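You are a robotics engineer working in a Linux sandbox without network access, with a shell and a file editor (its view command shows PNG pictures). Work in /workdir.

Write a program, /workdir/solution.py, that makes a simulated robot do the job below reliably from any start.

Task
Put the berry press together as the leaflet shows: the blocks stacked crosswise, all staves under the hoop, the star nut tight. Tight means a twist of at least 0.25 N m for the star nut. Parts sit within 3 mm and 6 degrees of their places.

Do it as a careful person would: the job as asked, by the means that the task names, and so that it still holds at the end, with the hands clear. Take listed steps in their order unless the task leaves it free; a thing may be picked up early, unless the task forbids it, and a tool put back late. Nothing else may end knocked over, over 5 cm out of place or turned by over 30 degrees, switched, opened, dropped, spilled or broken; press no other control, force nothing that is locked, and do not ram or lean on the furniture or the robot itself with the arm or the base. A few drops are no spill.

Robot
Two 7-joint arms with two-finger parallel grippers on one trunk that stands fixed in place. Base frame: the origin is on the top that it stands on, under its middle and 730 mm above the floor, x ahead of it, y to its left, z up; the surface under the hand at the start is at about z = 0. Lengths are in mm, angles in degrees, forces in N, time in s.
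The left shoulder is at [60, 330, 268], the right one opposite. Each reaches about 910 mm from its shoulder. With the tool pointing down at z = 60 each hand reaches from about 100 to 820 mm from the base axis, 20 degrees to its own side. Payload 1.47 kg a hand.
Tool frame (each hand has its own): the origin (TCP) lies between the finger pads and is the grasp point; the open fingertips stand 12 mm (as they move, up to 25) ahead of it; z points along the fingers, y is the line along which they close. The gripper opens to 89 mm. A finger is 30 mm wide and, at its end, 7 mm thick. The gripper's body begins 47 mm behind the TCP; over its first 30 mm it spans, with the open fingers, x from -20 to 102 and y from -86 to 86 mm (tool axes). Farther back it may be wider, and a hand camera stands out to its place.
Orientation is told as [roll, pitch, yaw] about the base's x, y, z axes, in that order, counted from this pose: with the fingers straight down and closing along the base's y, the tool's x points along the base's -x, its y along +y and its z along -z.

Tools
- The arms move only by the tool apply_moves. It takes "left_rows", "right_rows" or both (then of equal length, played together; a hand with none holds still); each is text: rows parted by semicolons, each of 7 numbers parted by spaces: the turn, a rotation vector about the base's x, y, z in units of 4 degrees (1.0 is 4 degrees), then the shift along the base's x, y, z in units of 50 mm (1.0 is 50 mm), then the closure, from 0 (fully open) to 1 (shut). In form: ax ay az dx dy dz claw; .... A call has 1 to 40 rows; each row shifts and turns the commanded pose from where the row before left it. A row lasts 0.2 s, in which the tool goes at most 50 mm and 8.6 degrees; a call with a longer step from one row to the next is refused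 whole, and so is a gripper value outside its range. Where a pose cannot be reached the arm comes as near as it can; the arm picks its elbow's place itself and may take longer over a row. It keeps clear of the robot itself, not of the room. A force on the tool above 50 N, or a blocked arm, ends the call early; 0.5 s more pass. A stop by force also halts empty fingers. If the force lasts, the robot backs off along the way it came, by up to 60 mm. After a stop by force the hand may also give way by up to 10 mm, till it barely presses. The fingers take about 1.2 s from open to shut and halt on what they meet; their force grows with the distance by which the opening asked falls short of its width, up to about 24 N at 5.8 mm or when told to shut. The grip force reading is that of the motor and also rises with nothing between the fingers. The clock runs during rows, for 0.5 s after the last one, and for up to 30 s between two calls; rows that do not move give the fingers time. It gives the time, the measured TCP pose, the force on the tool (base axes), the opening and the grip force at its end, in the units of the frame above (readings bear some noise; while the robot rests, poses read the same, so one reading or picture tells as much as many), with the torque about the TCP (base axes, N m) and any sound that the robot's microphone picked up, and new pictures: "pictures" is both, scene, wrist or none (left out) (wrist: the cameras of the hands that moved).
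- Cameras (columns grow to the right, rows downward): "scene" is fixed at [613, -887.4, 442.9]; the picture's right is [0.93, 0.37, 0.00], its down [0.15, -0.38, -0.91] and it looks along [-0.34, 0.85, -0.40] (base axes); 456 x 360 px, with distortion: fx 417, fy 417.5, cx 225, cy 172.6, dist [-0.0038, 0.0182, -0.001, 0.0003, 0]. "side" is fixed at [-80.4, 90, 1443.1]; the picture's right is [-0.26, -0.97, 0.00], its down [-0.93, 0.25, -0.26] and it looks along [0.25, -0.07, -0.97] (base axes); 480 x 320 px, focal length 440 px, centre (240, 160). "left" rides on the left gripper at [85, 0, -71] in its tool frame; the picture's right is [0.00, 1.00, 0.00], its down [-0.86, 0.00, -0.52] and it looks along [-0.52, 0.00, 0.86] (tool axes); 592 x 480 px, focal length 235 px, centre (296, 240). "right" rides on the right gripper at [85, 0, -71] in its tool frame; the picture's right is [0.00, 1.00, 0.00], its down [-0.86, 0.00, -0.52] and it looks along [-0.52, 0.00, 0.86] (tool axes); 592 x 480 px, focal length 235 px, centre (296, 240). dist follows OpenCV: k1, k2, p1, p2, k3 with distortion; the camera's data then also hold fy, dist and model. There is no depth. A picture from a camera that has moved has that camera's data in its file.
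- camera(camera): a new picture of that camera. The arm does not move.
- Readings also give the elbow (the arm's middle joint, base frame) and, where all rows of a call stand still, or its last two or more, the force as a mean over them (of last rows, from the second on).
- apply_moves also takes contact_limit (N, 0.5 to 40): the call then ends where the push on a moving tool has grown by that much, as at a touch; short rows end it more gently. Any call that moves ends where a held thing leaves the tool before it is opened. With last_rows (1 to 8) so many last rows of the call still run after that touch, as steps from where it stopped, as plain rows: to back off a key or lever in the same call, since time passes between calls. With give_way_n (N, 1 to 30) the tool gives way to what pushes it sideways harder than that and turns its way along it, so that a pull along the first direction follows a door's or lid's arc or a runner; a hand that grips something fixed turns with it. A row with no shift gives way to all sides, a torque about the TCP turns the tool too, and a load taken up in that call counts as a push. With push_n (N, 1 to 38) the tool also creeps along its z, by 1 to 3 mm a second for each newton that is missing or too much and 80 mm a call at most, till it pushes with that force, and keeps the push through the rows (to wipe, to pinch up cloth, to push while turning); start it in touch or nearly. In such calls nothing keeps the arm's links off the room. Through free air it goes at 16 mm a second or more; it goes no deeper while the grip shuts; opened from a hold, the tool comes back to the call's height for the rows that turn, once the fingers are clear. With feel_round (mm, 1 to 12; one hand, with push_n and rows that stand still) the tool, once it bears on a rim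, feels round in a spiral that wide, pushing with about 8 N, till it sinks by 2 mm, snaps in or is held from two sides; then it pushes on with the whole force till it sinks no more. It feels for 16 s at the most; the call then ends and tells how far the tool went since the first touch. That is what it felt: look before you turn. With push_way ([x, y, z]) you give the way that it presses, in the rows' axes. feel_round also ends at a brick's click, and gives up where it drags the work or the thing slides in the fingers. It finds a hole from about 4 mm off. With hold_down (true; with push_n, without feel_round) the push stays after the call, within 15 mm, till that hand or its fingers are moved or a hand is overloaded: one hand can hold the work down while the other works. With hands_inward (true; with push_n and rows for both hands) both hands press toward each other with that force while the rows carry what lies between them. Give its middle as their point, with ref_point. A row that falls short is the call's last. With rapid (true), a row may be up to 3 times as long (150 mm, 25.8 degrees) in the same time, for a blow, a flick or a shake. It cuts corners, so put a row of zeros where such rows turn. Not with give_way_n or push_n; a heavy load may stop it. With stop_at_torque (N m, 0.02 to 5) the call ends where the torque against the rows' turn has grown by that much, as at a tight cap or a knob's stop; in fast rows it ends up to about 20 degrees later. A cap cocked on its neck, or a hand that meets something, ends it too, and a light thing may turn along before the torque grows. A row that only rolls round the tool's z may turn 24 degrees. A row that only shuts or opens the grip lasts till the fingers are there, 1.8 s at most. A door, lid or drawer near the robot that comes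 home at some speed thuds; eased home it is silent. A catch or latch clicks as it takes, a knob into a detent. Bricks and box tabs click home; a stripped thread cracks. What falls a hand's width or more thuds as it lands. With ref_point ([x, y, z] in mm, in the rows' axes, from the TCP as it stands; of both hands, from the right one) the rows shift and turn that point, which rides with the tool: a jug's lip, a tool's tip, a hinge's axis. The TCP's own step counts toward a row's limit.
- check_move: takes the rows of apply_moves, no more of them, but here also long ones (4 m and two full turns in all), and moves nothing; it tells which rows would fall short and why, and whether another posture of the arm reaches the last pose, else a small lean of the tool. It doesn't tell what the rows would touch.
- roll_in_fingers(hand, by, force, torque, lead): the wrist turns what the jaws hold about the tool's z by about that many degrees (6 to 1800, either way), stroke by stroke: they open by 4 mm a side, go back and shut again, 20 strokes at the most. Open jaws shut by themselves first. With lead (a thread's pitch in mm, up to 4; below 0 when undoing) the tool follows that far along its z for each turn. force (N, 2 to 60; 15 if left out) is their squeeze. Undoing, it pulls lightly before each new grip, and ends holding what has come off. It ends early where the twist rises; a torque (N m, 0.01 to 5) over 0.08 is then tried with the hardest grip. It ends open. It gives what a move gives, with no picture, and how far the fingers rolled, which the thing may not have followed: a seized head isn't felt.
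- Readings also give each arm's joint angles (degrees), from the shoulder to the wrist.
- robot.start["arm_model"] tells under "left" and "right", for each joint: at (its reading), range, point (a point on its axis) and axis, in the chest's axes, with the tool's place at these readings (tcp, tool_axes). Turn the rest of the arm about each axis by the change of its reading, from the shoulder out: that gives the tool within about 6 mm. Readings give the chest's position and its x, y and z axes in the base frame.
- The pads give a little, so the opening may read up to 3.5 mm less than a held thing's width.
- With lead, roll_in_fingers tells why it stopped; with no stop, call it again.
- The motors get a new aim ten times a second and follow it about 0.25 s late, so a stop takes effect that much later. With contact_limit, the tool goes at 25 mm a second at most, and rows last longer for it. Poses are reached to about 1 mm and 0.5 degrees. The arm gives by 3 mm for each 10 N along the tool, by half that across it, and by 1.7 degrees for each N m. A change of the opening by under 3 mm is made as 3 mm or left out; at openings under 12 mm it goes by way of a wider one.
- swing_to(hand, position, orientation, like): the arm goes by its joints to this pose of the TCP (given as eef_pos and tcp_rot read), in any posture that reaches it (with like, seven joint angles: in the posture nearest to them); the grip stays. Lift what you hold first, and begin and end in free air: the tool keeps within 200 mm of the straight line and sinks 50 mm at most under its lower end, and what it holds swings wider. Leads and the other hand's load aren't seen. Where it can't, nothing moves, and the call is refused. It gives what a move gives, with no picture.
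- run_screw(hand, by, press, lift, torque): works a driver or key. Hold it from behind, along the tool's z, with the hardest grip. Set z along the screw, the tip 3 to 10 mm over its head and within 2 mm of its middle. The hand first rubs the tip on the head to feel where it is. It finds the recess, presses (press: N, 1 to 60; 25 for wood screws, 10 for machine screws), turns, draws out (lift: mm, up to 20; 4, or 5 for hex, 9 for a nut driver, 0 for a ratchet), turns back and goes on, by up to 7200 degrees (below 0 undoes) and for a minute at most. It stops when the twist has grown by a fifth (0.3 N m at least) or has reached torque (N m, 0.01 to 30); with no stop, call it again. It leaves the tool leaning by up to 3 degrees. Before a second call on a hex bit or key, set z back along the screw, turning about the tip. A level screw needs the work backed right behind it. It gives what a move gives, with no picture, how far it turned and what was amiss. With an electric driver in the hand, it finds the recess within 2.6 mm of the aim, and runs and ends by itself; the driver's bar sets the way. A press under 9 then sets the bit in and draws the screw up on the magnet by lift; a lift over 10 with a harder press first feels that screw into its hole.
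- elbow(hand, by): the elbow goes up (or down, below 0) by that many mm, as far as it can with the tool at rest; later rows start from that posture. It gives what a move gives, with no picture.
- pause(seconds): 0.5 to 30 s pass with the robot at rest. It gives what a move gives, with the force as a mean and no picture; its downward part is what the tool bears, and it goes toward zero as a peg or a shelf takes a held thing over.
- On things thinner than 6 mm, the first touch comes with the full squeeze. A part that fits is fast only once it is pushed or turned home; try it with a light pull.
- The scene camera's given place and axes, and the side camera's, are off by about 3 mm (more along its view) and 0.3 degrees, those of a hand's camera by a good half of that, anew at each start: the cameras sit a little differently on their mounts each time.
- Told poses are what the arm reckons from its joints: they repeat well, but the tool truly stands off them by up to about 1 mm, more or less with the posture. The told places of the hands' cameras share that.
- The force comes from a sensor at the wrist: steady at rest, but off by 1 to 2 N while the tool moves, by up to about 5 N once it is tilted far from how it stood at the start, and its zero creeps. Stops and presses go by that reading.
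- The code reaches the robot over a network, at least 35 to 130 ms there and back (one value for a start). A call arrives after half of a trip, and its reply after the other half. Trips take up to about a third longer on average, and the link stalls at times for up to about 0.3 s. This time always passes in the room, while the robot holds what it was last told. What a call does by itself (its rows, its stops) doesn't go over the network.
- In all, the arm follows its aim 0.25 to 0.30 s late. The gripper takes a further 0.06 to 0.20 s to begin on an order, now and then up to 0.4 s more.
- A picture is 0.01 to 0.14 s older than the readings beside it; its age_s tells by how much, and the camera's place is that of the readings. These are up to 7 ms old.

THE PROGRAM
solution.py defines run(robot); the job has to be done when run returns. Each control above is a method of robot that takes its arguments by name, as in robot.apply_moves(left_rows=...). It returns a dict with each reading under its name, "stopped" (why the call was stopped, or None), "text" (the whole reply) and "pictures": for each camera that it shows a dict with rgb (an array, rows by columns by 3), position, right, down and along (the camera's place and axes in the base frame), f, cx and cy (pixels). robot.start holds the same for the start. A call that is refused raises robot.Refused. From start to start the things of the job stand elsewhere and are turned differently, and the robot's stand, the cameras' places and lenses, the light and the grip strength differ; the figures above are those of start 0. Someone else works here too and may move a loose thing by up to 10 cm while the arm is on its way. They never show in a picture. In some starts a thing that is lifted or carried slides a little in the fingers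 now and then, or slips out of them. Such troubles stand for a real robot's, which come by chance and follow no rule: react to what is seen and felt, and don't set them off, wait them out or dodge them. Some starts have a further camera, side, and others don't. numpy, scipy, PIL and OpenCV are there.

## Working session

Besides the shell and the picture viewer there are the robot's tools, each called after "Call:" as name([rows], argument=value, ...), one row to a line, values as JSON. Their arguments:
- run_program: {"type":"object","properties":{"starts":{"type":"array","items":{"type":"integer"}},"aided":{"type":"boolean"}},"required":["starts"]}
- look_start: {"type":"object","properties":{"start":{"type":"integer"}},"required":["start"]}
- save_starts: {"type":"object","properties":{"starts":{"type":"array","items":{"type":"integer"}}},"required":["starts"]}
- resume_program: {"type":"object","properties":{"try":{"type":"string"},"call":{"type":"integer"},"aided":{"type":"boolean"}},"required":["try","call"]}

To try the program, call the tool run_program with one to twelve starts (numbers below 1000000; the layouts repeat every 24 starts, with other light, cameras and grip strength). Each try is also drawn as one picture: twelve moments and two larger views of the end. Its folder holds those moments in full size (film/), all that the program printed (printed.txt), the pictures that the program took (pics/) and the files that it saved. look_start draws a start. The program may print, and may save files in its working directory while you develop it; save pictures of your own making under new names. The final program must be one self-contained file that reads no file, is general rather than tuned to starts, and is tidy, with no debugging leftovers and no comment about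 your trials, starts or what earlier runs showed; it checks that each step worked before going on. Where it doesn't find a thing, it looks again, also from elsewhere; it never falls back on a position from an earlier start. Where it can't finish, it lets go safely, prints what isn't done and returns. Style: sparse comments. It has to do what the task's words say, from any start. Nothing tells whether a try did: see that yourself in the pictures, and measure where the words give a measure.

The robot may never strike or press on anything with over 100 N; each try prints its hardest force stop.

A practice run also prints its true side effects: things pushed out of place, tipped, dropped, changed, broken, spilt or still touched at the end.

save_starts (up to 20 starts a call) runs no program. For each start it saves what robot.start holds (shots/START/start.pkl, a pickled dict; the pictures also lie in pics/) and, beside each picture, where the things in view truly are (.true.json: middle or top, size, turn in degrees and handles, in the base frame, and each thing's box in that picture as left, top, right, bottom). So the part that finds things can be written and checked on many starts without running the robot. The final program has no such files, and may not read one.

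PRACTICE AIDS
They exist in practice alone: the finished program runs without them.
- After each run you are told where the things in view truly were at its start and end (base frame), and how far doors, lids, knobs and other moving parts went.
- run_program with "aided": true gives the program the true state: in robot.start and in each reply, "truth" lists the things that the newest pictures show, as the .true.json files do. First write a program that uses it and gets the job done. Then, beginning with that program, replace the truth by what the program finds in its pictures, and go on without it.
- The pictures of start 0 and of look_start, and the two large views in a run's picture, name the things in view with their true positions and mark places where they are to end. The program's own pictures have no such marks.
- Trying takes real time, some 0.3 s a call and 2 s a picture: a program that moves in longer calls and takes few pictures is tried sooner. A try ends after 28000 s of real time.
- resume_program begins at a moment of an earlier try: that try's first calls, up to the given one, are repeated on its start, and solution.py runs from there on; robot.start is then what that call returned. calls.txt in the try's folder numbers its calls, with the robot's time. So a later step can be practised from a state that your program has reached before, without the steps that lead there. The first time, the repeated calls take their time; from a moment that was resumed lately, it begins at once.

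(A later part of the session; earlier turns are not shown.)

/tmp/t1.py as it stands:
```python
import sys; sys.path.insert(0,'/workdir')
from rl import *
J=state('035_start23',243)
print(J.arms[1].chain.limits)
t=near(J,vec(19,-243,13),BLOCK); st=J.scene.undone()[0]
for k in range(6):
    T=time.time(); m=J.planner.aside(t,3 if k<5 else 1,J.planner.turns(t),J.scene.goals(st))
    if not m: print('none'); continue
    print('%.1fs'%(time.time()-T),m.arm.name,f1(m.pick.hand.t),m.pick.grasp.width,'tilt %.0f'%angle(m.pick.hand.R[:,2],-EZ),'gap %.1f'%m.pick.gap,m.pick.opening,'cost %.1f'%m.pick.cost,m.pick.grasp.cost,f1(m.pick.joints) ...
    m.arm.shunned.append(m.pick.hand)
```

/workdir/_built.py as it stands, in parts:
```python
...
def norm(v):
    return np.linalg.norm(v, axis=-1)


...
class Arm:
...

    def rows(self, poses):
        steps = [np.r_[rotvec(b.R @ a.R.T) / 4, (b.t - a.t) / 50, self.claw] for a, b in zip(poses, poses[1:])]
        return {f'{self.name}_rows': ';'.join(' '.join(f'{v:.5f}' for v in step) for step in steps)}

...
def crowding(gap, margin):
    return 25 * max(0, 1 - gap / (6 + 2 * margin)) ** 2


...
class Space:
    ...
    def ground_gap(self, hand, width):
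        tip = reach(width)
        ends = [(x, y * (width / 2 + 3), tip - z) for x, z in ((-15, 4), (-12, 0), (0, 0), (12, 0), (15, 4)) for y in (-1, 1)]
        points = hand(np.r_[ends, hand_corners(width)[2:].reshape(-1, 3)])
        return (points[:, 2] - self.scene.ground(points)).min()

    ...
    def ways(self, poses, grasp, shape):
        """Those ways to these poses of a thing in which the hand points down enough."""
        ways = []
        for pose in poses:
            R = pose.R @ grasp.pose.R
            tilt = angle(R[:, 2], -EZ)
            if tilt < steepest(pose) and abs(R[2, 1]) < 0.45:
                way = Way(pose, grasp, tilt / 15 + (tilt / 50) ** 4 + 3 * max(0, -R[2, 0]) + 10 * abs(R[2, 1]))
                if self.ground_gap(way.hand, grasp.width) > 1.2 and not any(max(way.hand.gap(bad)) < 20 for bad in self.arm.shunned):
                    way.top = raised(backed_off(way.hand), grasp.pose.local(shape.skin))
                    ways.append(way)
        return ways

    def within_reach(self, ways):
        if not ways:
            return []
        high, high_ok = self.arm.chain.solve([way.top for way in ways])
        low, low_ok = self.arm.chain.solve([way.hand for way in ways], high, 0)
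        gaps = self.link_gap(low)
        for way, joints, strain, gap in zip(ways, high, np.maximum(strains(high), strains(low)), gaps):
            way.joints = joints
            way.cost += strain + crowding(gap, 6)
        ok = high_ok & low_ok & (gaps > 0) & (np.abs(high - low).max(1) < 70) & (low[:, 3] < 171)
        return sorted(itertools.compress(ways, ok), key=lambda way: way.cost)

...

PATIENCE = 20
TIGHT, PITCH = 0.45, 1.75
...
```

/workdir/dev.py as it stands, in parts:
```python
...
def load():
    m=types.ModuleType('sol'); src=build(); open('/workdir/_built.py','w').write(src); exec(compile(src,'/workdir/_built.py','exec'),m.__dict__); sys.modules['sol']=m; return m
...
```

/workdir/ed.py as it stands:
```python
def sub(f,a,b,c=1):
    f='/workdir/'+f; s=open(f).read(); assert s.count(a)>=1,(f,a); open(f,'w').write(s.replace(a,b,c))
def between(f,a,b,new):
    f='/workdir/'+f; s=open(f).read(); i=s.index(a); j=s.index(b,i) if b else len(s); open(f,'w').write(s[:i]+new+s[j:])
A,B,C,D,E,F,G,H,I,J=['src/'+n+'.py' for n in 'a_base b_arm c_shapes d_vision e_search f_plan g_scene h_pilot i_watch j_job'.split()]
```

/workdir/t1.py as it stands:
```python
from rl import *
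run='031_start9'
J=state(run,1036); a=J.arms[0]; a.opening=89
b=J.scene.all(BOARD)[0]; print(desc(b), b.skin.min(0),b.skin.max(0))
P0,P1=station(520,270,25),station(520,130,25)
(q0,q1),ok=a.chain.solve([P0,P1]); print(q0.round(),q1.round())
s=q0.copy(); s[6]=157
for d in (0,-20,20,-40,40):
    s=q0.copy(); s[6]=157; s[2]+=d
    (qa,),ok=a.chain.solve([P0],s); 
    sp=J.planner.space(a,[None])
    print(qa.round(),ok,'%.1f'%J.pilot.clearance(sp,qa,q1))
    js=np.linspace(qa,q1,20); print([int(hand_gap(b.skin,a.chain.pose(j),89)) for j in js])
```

```bash
cd /workdir && cat > /tmp/e1.py <<'EOF'
from ed import *
sub(F,"""            way.cost += strain + crowding(gap, 6)
""","""            way.cost += strain + crowding(gap, 6) + 0.7 * max(0, 130 - norm((way.hand.t - self.arm.chain.points[0])[:2]))
""")
sub(F,"""                if self.ground_gap(way.hand, grasp.width) > 1.2 and not any(max(way.hand.gap(bad)) < 20 for bad in self.arm.shunned):""",
"""                if self.ground_gap(way.hand, grasp.width) > 1.2 and not self.arm.shuns(way.hand):""")
sub(B,"""    def rows(self, poses):""","""    def shuns(self, hand):
        return any(np.less(hand.gap(bad), (11, 20)).all() for bad in self.shunned)

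    def rows(self, poses):""")
sub(J,"PATIENCE = 20","PATIENCE = 30")
EOF
python3 /tmp/e1.py; python3 /tmp/t1.py | tail -6; cat t_trace.py | head -30; python3 t_trace.py plate 035_start17 035_start20; grep -n "half plate\|PLAN half" runs/035_start17/log.txt | head
```

```text
0.6s right (-20.3 -227.1 32.0) 22 tilt 45 gap 29.3 44 cost 11.4 8.61111111111111 (145.0 -27.3 0.4 150.9 -8.7 100.6 169.5)
0.6s right (-9.2 -231.7 32.0) 22 tilt 45 gap 18.4 44 cost 18.2 3.2777777777777777 (144.4 -30.0 0.4 152.9 -9.0 101.3 169.0)
0.8s right (1.9 -236.2 32.0) 22 tilt 45 gap 9.1 37 cost 28.8 1.5 (143.9 -32.8 0.5 154.8 -9.4 102.1 168.3)
1.1s right (25.9 -228.0 22.6) 74 tilt 60 gap 3.0 89.0 cost 42.4 1.5 (81.8 -17.2 -1.5 151.1 11.2 105.1 -170.2)
none
0.7s right (13.0 -240.8 32.0) 22 tilt 45 gap 1.2 37 cost 53.5 3.2777777777777777 (143.3 -35.7 0.5 156.7 -9.8 103.0 167.7)
# t_trace.py NAMEPART RUN... : changes of the true pose of things near the press
import sys,glob,pickle,os,numpy as np
name=sys.argv[1]
for run in sys.argv[2:]:
    last=None; print('==',run)
    for f in sorted(glob.glob(f'runs/{run}/ov/*.view')):
        d=pickle.load(open(f,'rb')); P=[t for t in d['things'] if t[0]=='base']
        if not P: continue
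        p=np.round((P[0][1][:2]-(340,-75))/50)*50+(340,-75)
        L=sorted((tuple(int(v) for v in np.r_[np.array(k['centre'][:2])-p,k['centre'][2],k['yaw'],k['tilt']]) for k in d['truth'] if name in k['name'] and np.hypot(*(np.array(k['centre'][:2])-p))<50 and k['centre'][2]<120))
        if L and (last is None or any(l not in last for l in L)): print(os.path.basename(f)[:4],L); last=L
== 035_start17
0137 [(25, 0, 71, -89, 0)]
0142 [(26, 1, 48, -88, 0)]
0159 [(-26, 2, 71, 87, 0), (26, 1, 48, -88, 0)]
0163 [(-24, 0, 48, 89, 0), (28, 1, 48, -90, 0)]
== 035_start20
0142 [(26, 0, 72, -90, 0)]
0147 [(26, 1, 48, -89, 0)]
0163 [(-26, 0, 71, 90, 0), (26, 1, 48, -89, 0)]
0168 [(-25, -1, 48, 90, 0), (26, 1, 48, -89, 0)]
0221 [(-25, -1, 48, 90, 0), (27, 1, 48, -89, 0)]
0242 [(-25, -1, 48, 90, 0), (26, 1, 48, -89, 0)]
0323 [(-25, -1, 48, 90, 0), (27, 1, 48, -89, 0)]
54: 100   131  205      half plate (391.4 260.6 15.9) y-90.0 t0.0 sc0.81L ERR(0.4 0.6 -0.1) true y-90.0 t0
55: 100   131  205      half plate (298.3 340.4 15.8) y16.9 t0.0 sc0.71L ERR(0.3 0.4 -0.2) true y17.0 t0
96: 122   212  272 PLAN half plates 0.3s half plate (391.4 260.6 15.9) y-90.0 t0.0 sc0.81L left final to (341.5 -75.4 49.9) gap 17.1 3.0 cost 0.8 0.0 8.2 w 48.3 op 70.3 60.3 tilt 0 0
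101: 129   222  280    refine half plate (391.9 260.0 15.8) y-90.1 t0.0 sc0.69L moved (0.5 -0.5 -0.0) 0.2 ERR(0.9 0.0 -0.2) true y-90.0 t0 
106: 135   232  293    load half plate (367.4 -77.4 175.6) y-91.0 t0.2 sc0.40L in hand (0.2 -0.9 0.2) (-0.0 0.1 0.8) ERR(0.4 -1.4 0.6) true y-90.0 t0
109: 137   238  300    load half plate (366.2 -74.9 70.9) y-89.7 t0.2 sc0.48L in hand (-0.5 0.1 0.0) (0.0 0.1 -0.3) ERR(1.2 0.1 -0.1) true y-89.0 t0
116: 142   246  311    refine half plate (367.1 -74.7 47.8) y-88.0 t0.0 sc0.55L moved (-0.4 -0.2 -0.0) 1.7 ERR(1.1 -0.7 -0.2) true y-88.0 t0 True
118: 142   246  311   CHECK half plate (367.1 -74.7 47.8) y-88.0 t0.0 sc0.55L seated (0.7 1.8) ERR(1.1 -0.7 -0.2) true y-88.0 t0 
119: 142   246  311 PLAN half plates 0.2s half plate (298.3 340.4 15.8) y16.9 t0.0 sc0.71L right final to (340.7 -74.9 49.9) gap 11.7 3.0 cost 5.3 0.0 8.8 w 48.3 op 70.3 60.3 tilt 0 0
125: 150   262  321    refine half plate (297.2 340.3 15.8) y16.5 t0.0 sc0.62L moved (-1.3 -0.2 -0.0) 0.4 ERR(-0.8 0.3 -0.2) true y17.0 t0 
```

```bash
cd /workdir && ./lg 035_start17 135 165 all | cut -c1-220; python3 t_trace.py plate $(ls runs | grep -E '^03[0-5]_') | awk '/==/{if(l)print r,l; r=$2; l=""; next}{l=$0}END{print r,l}'; grep -n "def make_plate" -A16 src/c_shapes.py; grep -n "^PLATE" -B1 -A3 src/c_shapes.py
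```

```text
 135   232  293    load half plate (367.4 -77.4 175.6) y-91.0 t0.2 sc0.40L in hand (0.2 -0.9 0.2) (-0.0 0.1 0.8) ERR(0.4 -1.4 0.6) true y-90.0 t0
 135   232  293    press moved (-1.0 0.4 0.0) 0.06 (340.5 -75.0 8.4 -0.0 0.0 0.1)
 136   238  299       . apply l (365.1 -102.9 96.2) (0.1 -0.1 90.9) F (0.2 0.2 -0.3) op 47.3 j7 -33 
 137   238  300    load half plate (366.2 -74.9 70.9) y-89.7 t0.2 sc0.48L in hand (-0.5 0.1 0.0) (0.0 0.1 -0.3) ERR(1.2 0.1 -0.1) true y-89.0 t0
 137   238  300    press moved (0.4 0.4 0.0) 0.15 (341.0 -74.6 8.2 0.0 0.0 0.3)
 138   239  301       . apply l (366.5 -103.4 96.4) (0.1 -0.1 90.9) F (0.1 0.3 -0.3) op 47.3 j7 -33 
 139   243  306       . apply l (366.4 -103.3 75.9) (0.0 -0.1 90.9) F (-0.2 0.4 0.5) op 47.3 j7 -33 stopped in row 19 (left hand): TOUCH
 139   243  306   LOWER  calls 1 height 2.8 side (0.0 0.0)
 140   244  309       . apply l (366.4 -103.3 75.8) (0.0 -0.1 90.9) F (0.2 0.2 -0.1) op 60.1 j7 -33 
 141   246  310       . apply l (366.2 -102.7 126.1) (0.0 -0.1 90.9) F (0.3 0.1 -0.2) op 60.1 j7 -33 
 142   246  311    refine half plate (367.1 -74.7 47.8) y-88.0 t0.0 sc0.55L moved (-0.4 -0.2 -0.0) 1.7 ERR(1.1 -0.7 -0.2) true y-88.0 t0 True
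 142   246  311    press moved (-0.2 -0.3 0.0) 0.10 (340.7 -74.9 8.3 0.0 0.0 0.2)
 142   246  311   CHECK half plate (367.1 -74.7 47.8) y-88.0 t0.0 sc0.55L seated (0.7 1.8) ERR(1.1 -0.7 -0.2) true y-88.0 t0 
 142   246  311 PLAN half plates 0.2s half plate (298.3 340.4 15.8) y16.9 t0.0 sc0.71L right final to (340.7 -74.9 49.9) gap 11.7 3.0 cost 5.3 0.0 8.8 w 48.3 op 70.3 60.3 tilt 0 0
 143   248  312       . apply l (366.3 -102.9 193.6) (0.0 0.0 90.9) F (-0.1 0.2 -0.1) op 60.1 j7 -34 
 144   251  313       . swing l (270.1 469.9 350.0) (-0.1 -0.1 -80.0) F (0.1 0.1 0.1) op 60.1 j7 66 
 145   252  314       . apply r (269.8 -470.3 350.5) (-0.1 0.1 80.1) F (-0.5 -0.4 -0.2) op 70.0 j7 66 
 146   256  317       . swing r (271.4 331.5 201.6) (0.2 0.0 16.9) F (-0.3 -0.8 0.1) op 70.0 j7 -124 
 149   262  320       . apply r (272.0 331.0 91.0) (0.1 0.1 16.9) F (-0.4 -0.3 0.0) op 70.0 j7 -124 
 150   262  321    refine half plate (297.2 340.3 15.8) y16.5 t0.0 sc0.62L moved (-1.3 -0.2 -0.0) 0.4 ERR(-0.8 0.3 -0.2) true y17.0 t0 
 151   265  323       . apply r (271.1 331.4 40.3) (0.1 0.1 16.4) F (-0.4 -0.2 0.0) op 70.0 j7 -123 
 152   268  328       . apply r (270.8 331.2 40.9) (0.0 0.0 16.4) F (-0.7 -0.1 -0.1) op 47.3 j7 -123 
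 153   270  331       . apply r (270.9 330.3 201.0) (0.0 0.1 16.4) F (-0.2 -0.4 -0.7) op 47.3 j7 -123 
 154   274  336       . swing r (360.0 140.1 440.9) (0.8 0.0 -125.6) F (-0.4 -0.4 -0.6) op 47.3 j7 3 
 155   277  339       . swing r (316.2 -103.1 200.8) (-0.1 -0.1 90.2) F (-0.4 -0.4 -0.3) op 46.9 j7 130 
 157   277  340    load half plate (315.2 -74.7 176.0) y90.1 t0.2 sc0.45L in hand (-0.4 0.1 -0.3) (0.0 -0.0 0.1) ERR(-0.8 -0.7 0.0) true y87.0 t0
 157   277  340    press moved (-1.2 0.4 0.0) 0.17 (339.5 -74.5 8.7 0.0 -0.1 -0.0)
 158   282  345       . apply r (315.2 -102.9 96.5) (-0.1 -0.1 90.3) F (-0.3 -0.5 -0.1) op 46.9 j7 130 
 159   282  345    load half plate (313.8 -74.8 71.4) y90.2 t0.2 sc0.44L in hand (0.3 0.4 0.3) (0.0 -0.0 0.0) ERR(-0.2 -1.8 0.4) true y87.0 t0
 159   282  345    press moved (-0.2 -0.2 0.0) 0.06 (339.3 -74.7 8.6 0.1 -0.2 0.0)
 160   287  355       . apply r (315.4 -102.8 79.0) (-0.1 -0.1 90.2) F (-0.7 -0.3 0.7) op 46.9 j7 131 stopped in row 16 (right hand): TOUCH
 160   287  355   LOWER  calls 1 height 5.8 side (0.0 0.0)
 161   288  360       . apply r (315.4 -102.8 79.0) (-0.1 -0.1 90.2) F (-0.3 -0.3 -0.1) op 59.6 j7 131 
 162   290  361       . apply r (314.6 -103.2 129.1) (-0.2 -0.1 90.2) F (-0.2 -0.4 0.0) op 59.6 j7 130 
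 163   290  361    refine half plate (314.5 -74.5 48.1) y89.0 t0.3 sc0.51L moved (0.5 -0.2 -0.0) 1.0 ERR(-1.5 0.5 0.1) true y89.0 t0 True
 163   290  361    press moved (-0.1 0.2 0.0) 0.01 (339.2 -74.5 8.8 0.1 -0.1 0.0)
 163   290  361   CHECK half plate (314.5 -74.5 48.1) y89.0 t0.3 sc0.51L seated (1.2 1.0) ERR(-1.5 0.5 0.1) true y89.0 t0 
 163   290  363 PLAN lower blocks 1.4s block (161.0 -169.1 18.1) y-36.7 t7.7 sc0.70 left final to (339.3 -95.5 71.1) gap 13.0 8.5 cost 5.6 0.0 2.6 w 74 op 89.0 86 tilt 12 15
 164   293  364       . apply r (314.5 -103.6 193.0) (-0.2 -0.1 90.3) F (-0.4 -0.7 -0.1) op 59.6 j7 130 
 165   295  366       . swing r (269.8 -470.2 350.5) (-0.1 -0.3 80.1) F (-0.1 -0.4 0.0) op 59.6 j7 66 
031_start3 0195 [(-25, 1, 48, 90, 0), (27, 0, 48, -89, 0)]
031_start7 0181 [(-25, 0, 48, 90, 0), (27, 0, 48, -89, 0)]
031_start8 0160 [(25, 0, 48, -89, 0)]
031_start9 0189 [(-25, -2, 48, 92, 0), (26, 1, 48, -89, 0)]
032_start10 0433 [(-25, -1, 48, 90, 0), (27, 1, 48, -90, 0)]
032_start3 0741 [(-25, 0, 48, 90, 0), (26, 0, 48, -89, 0)]
032_start8 0231 [(-26, 0, 48, 90, 0), (25, -1, 48, -91, 0)]
032_start9 0200 [(-25, -1, 48, 91, 0), (26, 0, 48, -89, 0)]
033_start15 0166 [(-26, 2, 48, 89, 0), (26, 0, 48, -89, 0)]
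033_start16 0232 [(-27, -2, 48, 89, 0), (28, -2, 48, -96, 0)]
033_start21 0163 [(-25, -1, 48, 91, 0), (26, 0, 48, -90, 0)]
033_start22 0167 [(-25, 0, 48, 89, 0), (26, 0, 48, -91, 0)]
033_start3 0257 [(-25, 2, 48, 90, 0), (27, 0, 48, -89, 0)]
033_start4 0168 [(-25, 0, 48, 90, 0), (26, 0, 48, -90, 0)]
034_start11 0206 [(-25, -1, 48, 90, 0), (26, -1, 48, -91, 0)]
034_start12 0287 [(-25, 0, 48, 89, 0), (26, 1, 48, -90, 0)]
034_start13 0503 [(-25, 0, 48, 91, 0), (26, 0, 48, -89, 0)]
034_start14 0492 [(-25, 0, 48, 90, 0), (26, 1, 48, -89, 0)]
035_start1 0164 [(-25, 0, 48, 91, 0), (26, 2, 48, -89, 0)]
035_start17 0163 [(-24, 0, 48, 89, 0), (28, 1, 48, -90, 0)]
035_start18 0161 [(-25, -1, 48, 90, 0), (26, -1, 48, -91, 0)]
035_start19 0199 [(-26, 1, 48, 90, 0), (25, 0, 48, -90, 0)]
035_start20 0323 [(-25, -1, 48, 90, 0), (27, 1, 48, -89, 0)]
035_start23 0189 [(-26, 0, 48, 90, 0), (25, -1, 48, -90, 0)]
122:def make_plate():
123-    arc = circle(50.7, 1, 179)
124-    notch = vec((-14.9, 0.7, 0), (-5.7, 12.15, 0), (5.7, 12.15, 0), (14.9, 0.7, 0))
125-    outline = np.r_[arc, notch]
126-    return Shape('half plate', 2, convincing=0.46).outline(outline, 16).outline(outline, 0, 7, up=-EZ).pad(arc, 0, 16).solid(32, 12, 0, 16, y=25)
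127-
128-
129-def make_nut():
130-    angles = np.arange(0, 360, 7.5)
131-    lobes = polar(22.9 + 1.83 * np.cos(np.radians(6 * angles)), angles)
132-    nut = Shape('star nut', 1, colourless, 0.35).outline(lobes, 46).outline(lobes, 30.5, up=-EZ).outline(circle(13, step=4), 0, up=-EZ)
133-    nut.wall(circle(13, step=4), 1, 21, 4).wall(polar(24.6, np.arange(0, 360, 60)), 32, 45, 4)
134-    return nut.pad(lobes, 28, NUT_HEIGHT).pad(circle(13), 0, 28).solid(14, 14, 28, 45).solid(20, 6, 31, 45).solid(6, 20, 31, 45)
135-
136-
137-def make_rack():
138-    rack = Shape('rack', 2, convincing=0.42).box((270, 32, 20), 10, rounding=0)
```

```bash
cd /workdir && ls start0 start0/pics | head -30; cat start0/pics/000_scene.json | head -c 1500; echo; ls shots/0 shots/0/pics; python3 - <<'EOF'
import json,glob
f=glob.glob('shots/0/pics/*side*.true.json')[0]
d=json.load(open(f)); print(type(d)); print(json.dumps(d)[:900])
EOF
python3 t_trace.py strainer $(ls runs | grep -E '^03[3-5]_') | awk '/==/{if(l)print r,l; r=$2; l=""; next}{l=$0}END{print r,l}'
```

```text
start0:
pics

start0/pics:
000_left.json
000_left.png
000_right.json
000_right.png
000_scene.json
000_scene.png
000_side.json
000_side.png
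{"position": [613.0, -887.4, 442.9], "right": [0.9276, 0.3735, 0.0], "down": [0.1511, -0.3753, -0.9145], "along": [-0.3416, 0.8483, -0.4046], "f": 417.0, "cx": 225.0, "cy": 172.6, "fy": 417.5, "dist": [-0.0038, 0.0182, -0.001, 0.0003, 0], "model": "radial", "age_s": 0.018}
shots/0:
pics
start.pkl

shots/0/pics:
000_left.json
000_left.png
000_left.true.json
000_right.json
000_right.png
000_right.true.json
000_scene.json
000_scene.png
000_scene.true.json
000_side.json
000_side.png
000_side.true.json
<class 'dict'>
{"time_s": 0.0, "things": [{"name": "round strainer", "centre": [360.0, 110.0, 18.0], "size": [104.0, 104.0, 19.0], "yaw": -90.0, "tilt": 0, "foot_top_z": [8.0, 27.0], "box": [186, 135, 217, 165]}, {"name": "half pressing plate", "centre": [391.0, 260.0, 16.0], "size": [102.0, 50.0, 16.0], "yaw": -90.0, "tilt": 0, "foot_top_z": [8.0, 24.0], "box": [142, 144, 173, 163]}, {"name": "half pressing plate", "centre": [287.0, 314.0, 16.0], "size": [102.0, 50.0, 16.0], "yaw": -15.0, "tilt": 0, "foot_top_z": [8.0, 24.0], "box": [139, 170, 156, 201]}, {"name": "press block", "centre": [190.0, 344.0, 21.0], "size": [74.0, 22.0, 26.0], "yaw": 106.0, "tilt": 0, "foot_top_z": [8.0, 34.0], "box": [131, 207, 156, 224]}, {"name": "press block", "centre": [154.0, 72.0, 18.0], "size": [74.0, 22.0, 26.0], "yaw": -163.0, "tilt": 7, "foot_top_z": [0.0, 36.0], "box": [219, 193, 236, 216]}, {"name": "press bloc
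033_start15 0126 [(0, 0, 46, -105, 0)]
033_start16 0177 [(1, -1, 46, 128, 0)]
033_start21 0123 [(0, 0, 46, 98, 0)]
033_start22 0126 [(0, 0, 46, -117, 0)]
033_start3 0124 [(0, 1, 46, 128, 0)]
033_start4 0127 [(0, 1, 46, 127, 0)]
034_start11 0123 [(1, 0, 46, 134, 0)]
034_start12 0122 [(0, 1, 46, 127, 0)]
034_start13 0122 [(0, 0, 46, 127, 0)]
034_start14 0122 [(0, 0, 46, 127, 0)]
035_start1 0122 [(1, 0, 46, -98, 0)]
035_start17 0122 [(0, 0, 46, -132, 0)]
035_start18 0119 [(0, 0, 46, 62, 0)]
035_start19 0157 [(0, -1, 46, -54, 0)]
035_start20 0127 [(0, 0, 46, 127, 0)]
035_start23 0127 [(-1, 0, 46, -83, 0)]
```

View /workdir/start0/pics/000_side.png

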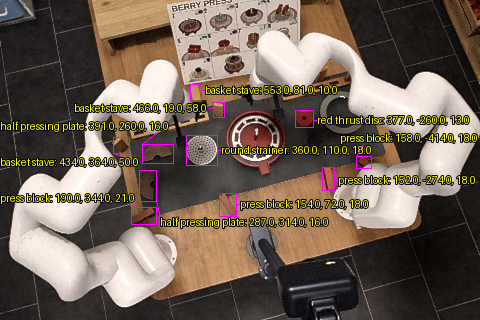

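Call:
run_program(starts=[23,18,15,21], aided=true)

```text
start 23: the program ran to its end; ended at 1071 s after 615 calls; force stops 0; side effects: press nut is still touched; picture: runs/038_start23/film.png
truly, at the start (base frame, mm): round strainer middle [310.0, 260.0, 18.0], turned -90.0 degrees; half pressing plate middle [341.0, 410.0, 16.0], turned -90.0 degrees; half pressing plate middle [207.0, 462.0, 16.0], turned 60.0 degrees; press block middle [172.0, 351.0, 21.0], turned -80.0 degrees; press block middle [100.0, 127.0, 17.0], turned -57.0 degrees; press block middle [143.0, -210.0, 21.0], turned 173.0 degrees; press block middle [19.0, -244.0, 13.0], turned 158.0 degrees; red thrust disc middle [340.0, -95.0, 13.0], turned -90.0 degrees; basket stave middle [475.0, 177.0, 50.0], turned 81.0 degrees; basket stave middle [435.0, 120.0, 58.0], turned -168.0 degrees; basket stave middle [286.0, 514.0, 50.0], turned 57.0 degrees; basket stave middle [429.0, 513.0, 50.0], turned 63.0 degrees; basket stave middle [492.0, 434.0, 50.0], turned -160.0 degrees; basket stave middle [508.0, -70.0, 23.0], turned 4.0 degrees; basket stave middle [426.0, 69.0, 58.0], turned 21.0 degrees; basket stave middle [420.0, -193.0, 58.0], turned -90.0 degrees
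truly, at the end (base frame, mm): half pressing plate middle [264.0, 74.0, 48.0], turned 90.0 degrees; half pressing plate middle [315.0, 75.0, 48.0], turned -90.0 degrees; press block middle [269.0, 74.0, 95.0], turned -90.0 degrees; press block middle [290.0, 96.0, 69.0], turned 0.0 degrees; press block middle [290.0, 55.0, 69.0], turned 0.0 degrees; press block middle [311.0, 76.0, 95.0], turned -90.0 degrees; red thrust disc middle [290.0, 76.0, 113.0], turned -75.0 degrees; basket stave middle [342.0, 113.0, 86.0], turned 127.0 degrees; basket stave middle [226.0, 75.0, 86.0], turned 90.0 degrees; basket stave middle [238.0, 37.0, 86.0], turned -54.0 degrees; basket stave middle [354.0, 75.0, 86.0], turned -89.0 degrees; basket stave middle [310.0, 136.0, 86.0], turned 163.0 degrees; basket stave middle [239.0, 113.0, 86.0], turned 54.0 degrees; basket stave middle [270.0, 14.0, 86.0], turned -18.0 degrees; basket stave middle [310.0, 14.0, 86.0], turned -162.0 degrees; basket stave middle [270.0, 136.0, 86.0], turned 18.0 degrees
ABORT nut engaged

start 18: the program ran to its end; ended at 1219 s after 675 calls; force stops 0; side effects: press nut is still touched; picture: runs/038_start18/film.png
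truly, at the start (base frame, mm): round strainer middle [379.0, 136.0, 18.0], turned 92.0 degrees; half pressing plate middle [391.0, 260.0, 16.0], turned -90.0 degrees; half pressing plate middle [244.0, 151.0, 16.0], turned -73.0 degrees; press block middle [89.0, 172.0, 13.0], turned -81.0 degrees; press block middle [155.0, -172.0, 11.0], turned -82.0 degrees; press block middle [153.0, -279.0, 18.0], turned -170.0 degrees; press block middle [194.0, -409.0, 21.0], turned 45.0 degrees; red thrust disc middle [390.0, -245.0, 13.0], turned -90.0 degrees; basket stave middle [538.0, -59.0, 50.0], turned 92.0 degrees; basket stave middle [528.0, 41.0, 50.0], turned 75.0 degrees; basket stave middle [540.0, 338.0, 50.0], turned -41.0 degrees; basket stave middle [544.0, 225.0, 50.0], turned 19.0 degrees; basket stave middle [570.0, 188.0, 6.0], turned -86.0 degrees; basket stave middle [460.0, -192.0, 58.0], turned -5.0 degrees; basket stave middle [553.0, -130.0, 32.0], turned 89.0 degrees; basket stave middle [507.0, -473.0, 58.0], turned -63.0 degrees
truly, at the end (base frame, mm): round strainer middle [341.0, -76.0, 46.0], turned 62.0 degrees; half pressing plate middle [367.0, -75.0, 48.0], turned -89.0 degrees; half pressing plate middle [315.0, -76.0, 48.0], turned 90.0 degrees; press block middle [361.0, -75.0, 95.0], turned -90.0 degrees; press block middle [341.0, -96.0, 69.0], turned 0.0 degrees; press block middle [319.0, -75.0, 95.0], turned -90.0 degrees; press block middle [341.0, -55.0, 69.0], turned 179.0 degrees; red thrust disc middle [340.0, -75.0, 113.0], turned -45.0 degrees; basket stave middle [360.0, -136.0, 86.0], turned 17.0 degrees; basket stave middle [392.0, -37.0, 86.0], turned 126.0 degrees; basket stave middle [288.0, -113.0, 86.0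], turned -54.0 degrees; basket stave middle [360.0, -14.0, 86.0], turned -18.0 degrees; basket stave middle [392.0, -113.0, 86.0], turned -126.0 degrees; basket stave middle [288.0, -37.0, 86.0], turned 54.0 degrees; basket stave middle [276.0, -75.0, 86.0], turned 89.0 degrees; basket stave middle [321.0, -136.0, 86.0], turned -18.0 degrees
ABORT nut engaged

start 15: the program ran to its end; ended at 781 s after 554 calls; force stops 0; side effects: none; picture: runs/038_start15/film.png
truly, at the start (base frame, mm): round strainer middle [360.0, 210.0, 18.0], turned -90.0 degrees; half pressing plate middle [391.0, 360.0, 16.0], turned -90.0 degrees; half pressing plate middle [317.0, 410.0, 16.0], turned -95.0 degrees; press block middle [217.0, 435.0, 21.0], turned -61.0 degrees; press block middle [152.0, 25.0, 17.0], turned -44.0 degrees; press block middle [153.0, -202.0, 18.0], turned 26.0 degrees; press block middle [37.0, -176.0, 13.0], turned 79.0 degrees; red thrust disc middle [390.0, -145.0, 13.0], turned -90.0 degrees; basket stave middle [554.0, -74.0, 33.0], turned -88.0 degrees; basket stave middle [470.0, 239.0, 58.0], turned -90.0 degrees; basket stave middle [401.0, 435.0, 58.0], turned 173.0 degrees; basket stave middle [573.0, 306.0, 16.0], turned -30.0 degrees; basket stave middle [499.0, 375.0, 58.0], turned -64.0 degrees; basket stave middle [467.0, 120.0, 58.0], turned 19.0 degrees; basket stave middle [561.0, -167.0, 34.0], turned -87.0 degrees; basket stave middle [274.0, -96.0, 58.0], turned -23.0 degrees
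truly, at the end (base frame, mm): round strainer middle [341.0, 26.0, 46.0], turned -105.0 degrees; half pressing plate middle [368.0, 29.0, 48.0], turned -78.0 degrees; half pressing plate middle [312.0, 17.0, 48.0], turned 103.0 degrees; press block middle [217.0, 435.0, 21.0], turned -61.0 degrees; press block middle [152.0, 25.0, 17.0], turned -44.0 degrees; press block middle [153.0, -202.0, 18.0], turned 26.0 degrees; press block middle [37.0, -176.0, 13.0], turned 79.0 degrees; red thrust disc middle [390.0, -145.0, 13.0], turned -90.0 degrees; basket stave middle [554.0, -74.0, 33.0], turned -88.0 degrees; basket stave middle [470.0, 239.0, 58.0], turned -90.0 degrees; basket stave middle [401.0, 435.0, 58.0], turned 173.0 degrees; basket stave middle [573.0, 306.0, 16.0], turned -30.0 degrees; basket stave middle [499.0, 375.0, 58.0], turned -64.0 degrees; basket stave middle [467.0, 120.0, 58.0], turned 19.0 degrees; basket stave middle [560.0, -167.0, 34.0], turned -87.0 degrees; basket stave middle [274.0, -96.0, 58.0], turned -23.0 degrees
ABORT 1 seated, best 2

start 21: the program ran to its end; ended at 1198 s after 683 calls; force stops 0; side effects: press nut is still touched; picture: runs/038_start21/film.png
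truly, at the start (base frame, mm): round strainer middle [362.0, 223.0, 18.0], turned 104.0 degrees; half pressing plate middle [391.0, 360.0, 16.0], turned -90.0 degrees; half pressing plate middle [295.0, 415.0, 16.0], turned -121.0 degrees; press block middle [154.0, 288.0, 11.0], turned 95.0 degrees; press block middle [169.0, 158.0, 19.0], turned 113.0 degrees; press block middle [171.0, -207.0, 20.0], turned 155.0 degrees; press block middle [161.0, -292.0, 18.0], turned 141.0 degrees; red thrust disc middle [390.0, -145.0, 13.0], turned -90.0 degrees; basket stave middle [465.0, 95.0, 58.0], turned -116.0 degrees; basket stave middle [556.0, 72.0, 6.0], turned -20.0 degrees; basket stave middle [484.0, 442.0, 58.0], turned -166.0 degrees; basket stave middle [384.0, 441.0, 58.0], turned -36.0 degrees; basket stave middle [496.0, 266.0, 58.0], turned -78.0 degrees; basket stave middle [474.0, 10.0, 58.0], turned 21.0 degrees; basket stave middle [485.0, -34.0, 58.0], turned 128.0 degrees; basket stave middle [506.0, -207.0, 58.0], turned 33.0 degrees
truly, at the end (base frame, mm): round strainer middle [340.0, 25.0, 46.0], turned 98.0 degrees; half pressing plate middle [367.0, 25.0, 48.0], turned -89.0 degrees; half pressing plate middle [315.0, 24.0, 48.0], turned 91.0 degrees; press block middle [340.0, 4.0, 69.0], turned -180.0 degrees; press block middle [360.0, 25.0, 95.0], turned 90.0 degrees; press block middle [339.0, 44.0, 69.0], turned 179.0 degrees; press block middle [319.0, 25.0, 95.0], turned 90.0 degrees; red thrust disc middle [341.0, 25.0, 113.0], turned -75.0 degrees; basket stave middle [392.0, 63.0, 86.0], turned -54.0 degrees; basket stave middle [321.0, 86.0, 86.0], turned 18.0 degrees; basket stave middle [276.0, 25.0, 86.0], turned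 90.0 degrees; basket stave middle [360.0, 86.0, 86.0], turned -18.0 degrees; basket stave middle [404.0, 25.0, 86.0], turned -90.0 degrees; basket stave middle [288.0, -13.0, 86.0], turned -54.0 degrees; basket stave middle [392.0, -12.0, 86.0], turned -126.0 degrees; basket stave middle [288.0, 62.0, 86.0], turned 54.0 degrees
ABORT nut engaged
```

```bash
cd /workdir; python3 t_trace.py plate 038_start15; ./lg 038_start15 120 215 all | cut -c1-230 | grep -v "press moved"
```

```text
== 038_start15
0140 [(26, 1, 71, -89, 0)]
0145 [(26, 1, 48, -88, 0)]
0198 [(-25, -10, 56, 112, 18), (26, 1, 48, -88, 0)]
0246 [(-23, -7, 48, 103, 0), (28, 4, 48, -78, 0)]
0291 [(-28, -8, 48, 103, 0), (28, 4, 48, -78, 0)]
 120   187  215       . apply l (342.9 35.0 121.6) (0.0 29.9 75.6) F (1.0 0.7 -0.8) op 20.8 j7 -107 
 121   197  234       . apply l (342.8 34.6 69.6) (-0.1 29.8 75.6) F (1.0 0.4 0.0) op 20.8 j7 -119 
 122   198  238       . apply l (342.8 34.8 69.6) (-0.1 29.9 75.6) F (0.8 0.9 0.2) op 20.8 j7 -119 stopped in row 2 (left hand): TOUCH
 122   198  238   LOWER  calls 3 height 0.1 side (0.0 0.0)
 123   199  241       . apply l (342.8 34.7 69.6) (-0.1 29.9 75.6) F (1.0 0.7 0.5) op 33.7 j7 -119 
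 124   201  242       . apply l (342.8 34.8 119.8) (-0.1 29.9 75.6) F (0.7 0.6 0.6) op 33.7 j7 -108 
 125   201  243    refine strainer (340.6 24.8 46.0) y75.1 t0.0 sc0.61L moved (-0.1 -0.3 0.0) 0.0 ERR(0.6 -1.2 0.0) true y-105.0 t0 True
 125   201  243   CHECK strainer (340.6 24.8 46.0) y75.1 t0.0 sc0.61L seated (0.4 0.0) ERR(0.6 -1.2 0.0) true y-105.0 t0 
 125   201  243 PLAN half plates 0.1s half plate (391.7 359.3 15.8) y-89.9 t0.0 sc0.79L left final to (340.5 24.6 49.9) gap 17.0 3.0 cost 0.7 0.0 8.2 w 48.3 op 70.3 60.3 tilt 0 0
 126   202  244       . apply l (342.8 34.9 197.4) (-0.1 29.9 75.6) F (1.1 1.0 0.5) op 33.7 j7 -95 
 127   204  245       . apply l (342.8 34.8 197.3) (-0.1 29.9 75.6) F (1.1 0.9 0.6) op 70.3 j7 -95 
 128   206  247       . swing l (390.5 330.3 201.0) (0.0 0.1 90.1) F (0.5 0.0 -0.2) op 70.3 j7 -90 
 131   212  251       . apply l (391.5 331.3 90.8) (0.0 0.1 90.1) F (0.4 -0.2 0.1) op 70.3 j7 -90 
 132   212  252    refine half plate (391.1 359.0 15.8) y-90.0 t0.0 sc0.71L moved (-0.6 -0.3 -0.0) 0.0 ERR(0.1 -1.0 -0.2) true y-90.0 t0 
 133   215  254       . apply l (390.3 330.8 41.1) (0.0 0.1 90.1) F (0.5 -0.2 -0.1) op 70.3 j7 -90 
 134   217  258       . apply l (390.1 330.8 41.0) (0.0 0.1 90.1) F (0.5 -0.1 0.2) op 46.9 j7 -90 
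 135   220  262       . apply l (389.9 330.7 201.8) (0.0 0.1 90.1) F (0.5 0.0 -0.4) op 46.9 j7 -89 
 136   222  264       . swing l (365.2 -4.6 200.7) (0.0 -0.3 90.1) F (-0.2 -0.2 -0.3) op 46.9 j7 -42 
 138   222  265    load half plate (366.8 23.3 175.2) y-90.4 t0.4 sc0.43L in hand (0.4 -0.9 0.4) (-0.1 0.1 0.4) ERR(-0.2 -1.7 -0.8) true y-90.0 t0
 139   227  270       . apply l (365.6 -3.7 96.3) (0.1 0.1 90.6) F (0.6 -0.3 -0.4) op 46.9 j7 -41 
 140   227  271    load half plate (366.7 24.6 70.4) y-89.7 t0.2 sc0.51L in hand (-0.5 0.2 0.2) (-0.0 0.1 -0.1) ERR(0.7 -1.4 -0.6) true y-89.0 t0
 141   228  272       . apply l (365.6 -3.8 96.6) (0.1 0.1 90.6) F (0.5 -0.1 -0.4) op 46.9 j7 -41 
 142   232  278       . apply l (365.8 -3.7 75.4) (0.1 0.0 90.6) F (-0.5 0.2 0.9) op 46.9 j7 -42 stopped in row 19 (left hand): TOUCH
 142   232  278   LOWER  calls 1 height 2.2 side (0.0 0.0)
 143   234  281       . apply l (365.8 -3.7 75.4) (0.1 0.0 90.6) F (0.1 0.0 -0.2) op 60.1 j7 -42 
 144   236  282       . apply l (365.4 -4.2 125.8) (0.1 0.0 90.6) F (0.6 0.0 -0.3) op 60.1 j7 -42 
 145   236  282    refine half plate (366.2 25.0 47.4) y-88.2 t0.0 sc0.56L moved (-0.7 -0.3 -0.0) 1.7 ERR(0.2 -1.0 -0.6) true y-88.0 t0 True
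 145   236  282   CHECK half plate (366.2 25.0 47.4) y-88.2 t0.0 sc0.56L seated (0.8 1.7) ERR(0.2 -1.0 -0.6) true y-88.0 t0 
 145   236  282 PLAN half plates 0.1s half plate (317.7 409.2 15.7) y-95.0 t0.0 sc0.73L right final to (340.2 24.2 49.9) gap 25.3 2.8 cost 11.8 9.0 10.6 w 48.3 op 70.3 60.3 tilt 12 12
 146   237  283       . apply l (365.3 -3.2 192.9) (0.1 0.0 90.6) F (0.2 0.1 0.0) op 60.1 j7 -42 
 147   240  286       . swing l (270.0 469.5 349.7) (-0.1 -0.1 -80.1) F (0.5 0.1 0.0) op 60.1 j7 66 
 148   241  287       . apply r (270.5 -469.9 350.2) (0.2 -0.2 80.0) F (-0.3 0.1 -0.5) op 70.0 j7 66 
 149   244  289       . swing r (312.2 376.4 199.9) (0.0 -11.8 85.1) F (-0.2 0.4 -0.8) op 70.0 j7 164 
 152   250  293       . apply r (314.3 376.3 91.6) (-0.1 -12.0 85.1) F (-0.9 -0.1 -0.2) op 70.0 j7 164 
 153   250  293    refine half plate (318.2 409.4 15.7) y-95.2 t0.0 sc0.60L moved (0.5 0.3 -0.1) 0.2 ERR(1.2 -0.6 -0.3) true y-95.0 t0 
 154   253  296       . apply r (314.4 376.9 41.7) (-0.1 -12.0 84.7) F (-0.5 -0.1 0.0) op 70.0 j7 164 
 155   255  301       . apply r (314.2 377.2 41.7) (0.0 -12.1 84.7) F (-0.7 0.4 1.6) op 46.9 j7 164 
 156   258  305       . apply r (314.0 377.1 202.5) (-0.1 -11.9 84.7) F (-0.7 0.1 -0.3) op 15.2 j7 164 stopped in row 11 (right hand): the held thing left the tool
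 156   258  305    SOUND ['thud']
 156   258  305 TROUBLE the right hand did not get through
 157   259  306       . apply r (313.9 377.1 202.4) (0.0 -11.9 84.7) F (-0.6 0.4 -0.3) op 0.0 j7 165 
 157   259  306 FIND [array([317.68, 409.24, 176.26])]
 158   262  309       . swing r (270.0 -470.3 350.1) (0.0 0.1 79.8) F (-0.4 -0.2 0.3) op 0.0 j7 66 
 160   265  312       . apply l (268.6 408.9 222.9) (0.2 34.9 0.3) F (0.9 0.3 0.4) op 60.1 j7 156 
 161   266  313       . apply l (268.4 409.0 224.0) (0.2 34.8 0.2) F (0.5 0.6 0.7) op 88.8 j7 156 
 164   268  315       . apply l (268.8 268.3 223.5) (0.1 34.9 -0.1) F (0.7 0.5 0.6) op 88.8 j7 167 
 167   270  318       . apply l (467.9 269.6 243.3) (-0.1 12.0 0.0) F (0.7 0.4 0.2) op 88.8 j7 162 
 170   272  320       . apply l (466.9 409.3 243.0) (-0.3 12.1 -0.1) F (0.5 0.0 0.4) op 88.8 j7 149 
 173   274  321       . apply l (565.6 409.4 229.7) (0.2 24.9 -0.1) F (0.5 0.6 0.2) op 88.8 j7 150 
 176   275  323       . apply l (565.1 269.4 230.1) (0.3 24.6 0.0) F (0.6 1.0 0.7) op 88.8 j7 165 
 177   282  330       . swing l (566.3 270.3 230.1) (-0.1 25.0 -0.1) F (0.7 0.7 0.5) op 88.8 j7 -171 
 178   282  332 SURVEY  ['(0.6 1.4 -4.3 1.4 -0.7 1.2)', '(-0.8 -0.5 -1.0 1.5 -0.1 0.3)'] missing []
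 178   282  332      half plate (294.3 362.2 15.8) y-46.8 t0.0 sc0.79L ERR(1.3 -0.8 -0.2) true y-47.0 t0
 178   282  332 PLAN half plates 0.1s half plate (294.3 362.2 15.8) y-46.8 t0.0 sc0.79L left final to (340.2 24.2 49.9) gap 30.0 2.8 cost 3.2 9.0 11.2 w 48.3 op 70.3 60.3 tilt 12 12
 179   285  334       . apply l (566.3 270.2 230.3) (-0.1 25.0 -0.1) F (0.7 0.7 0.4) op 70.0 j7 -171 
 180   288  337       . swing l (315.0 337.9 201.8) (-0.1 -12.1 133.3) F (0.3 -0.5 0.1) op 70.0 j7 -39 
 183   294  341       . apply l (315.8 337.8 90.9) (0.0 -12.2 133.2) F (0.5 -0.1 -0.3) op 70.0 j7 -35 
 184   294  342    refine half plate (293.9 361.3 15.8) y-47.1 t0.0 sc0.61L moved (-0.5 -0.8 -0.0) 0.4 ERR(0.9 -1.7 -0.2) true y-47.0 t0 
 185   297  344       . apply l (315.6 336.7 41.2) (0.0 -12.2 132.8) F (0.3 -0.1 0.5) op 70.0 j7 -32 
 186   299  349       . apply l (315.6 336.6 41.4) (0.0 -12.2 132.8) F (0.0 -0.2 0.7) op 46.9 j7 -32 
 187   302  355       . apply l (315.8 336.4 201.4) (0.0 -12.1 132.8) F (0.2 0.1 -0.5) op 46.9 j7 -39 
 188   305  359       . swing l (344.4 197.6 247.8) (0.6 -1.8 -159.9) F (0.9 0.6 -0.2) op 46.9 j7 43 
 189   307  362       . swing l (315.2 56.5 201.1) (0.2 -12.2 -90.0) F (0.7 0.4 0.4) op 46.9 j7 125 
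 191   307  363    load half plate (314.2 22.9 176.1) y89.7 t0.3 sc0.51L in hand (-0.8 -0.3 -0.5) (-0.0 -0.0 0.4) ERR(0.2 0.9 0.1) true y90.0 t0
 192   313  371       . apply l (315.5 58.3 95.8) (0.0 -12.0 -89.6) F (0.7 0.3 0.3) op 31.7 j7 119 stopped in row 4 (left hand): the held thing left the tool
 192   313  371 TROUBLE the half plate has met something too early
 193   313  373       . apply l (315.4 58.3 95.8) (0.0 -12.0 -89.6) F (0.6 0.3 0.2) op 0.0 j7 119 
 193   313  373 FIND [array([314.53,  24.81,  70.69]), array([328.73,  24.38,  75.65]), array([314.53,  24.81,  70.69])]
 194   315  374       . apply l (314.9 58.7 195.2) (0.1 -12.0 -89.5) F (0.9 -0.1 0.5) op 0.0 j7 124 
 196   318  378       . apply l (268.6 129.8 222.3) (-0.2 35.2 0.1) F (0.5 0.2 0.7) op 0.0 j7 175 
 197   320  379       . apply l (268.5 129.8 222.1) (-0.2 35.3 -0.1) F (0.4 0.7 0.7) op 88.8 j7 175 
 200   323  382       . apply l (467.1 129.8 242.6) (-0.3 12.4 0.1) F (0.6 0.0 0.2) op 88.8 j7 166 
 203   324  383       . apply l (565.6 129.0 229.5) (0.0 25.5 0.1) F (0.4 -0.1 0.4) op 88.8 j7 175 
 205   327  386       . swing l (269.6 470.2 349.9) (-0.1 -0.2 -80.0) F (0.2 0.0 0.1) op 88.8 j7 66 
 207   330  388       . apply r (268.3 -129.4 223.4) (-0.4 35.4 -0.3) F (-0.6 0.5 -0.2) op 0.0 j7 169 
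 208   332  390       . apply r (268.6 -130.4 223.1) (-0.3 35.2 -0.4) F (-0.3 0.3 -0.3) op 88.8 j7 169 
 211   334  392       . apply r (468.8 -130.1 243.7) (-0.3 12.4 0.0) F (-0.7 0.5 0.1) op 88.8 j7 165 
 214   336  394       . apply r (566.6 -129.5 230.1) (-0.2 25.1 0.1) F (-0.4 1.3 -0.2) op 88.8 j7 174 
```

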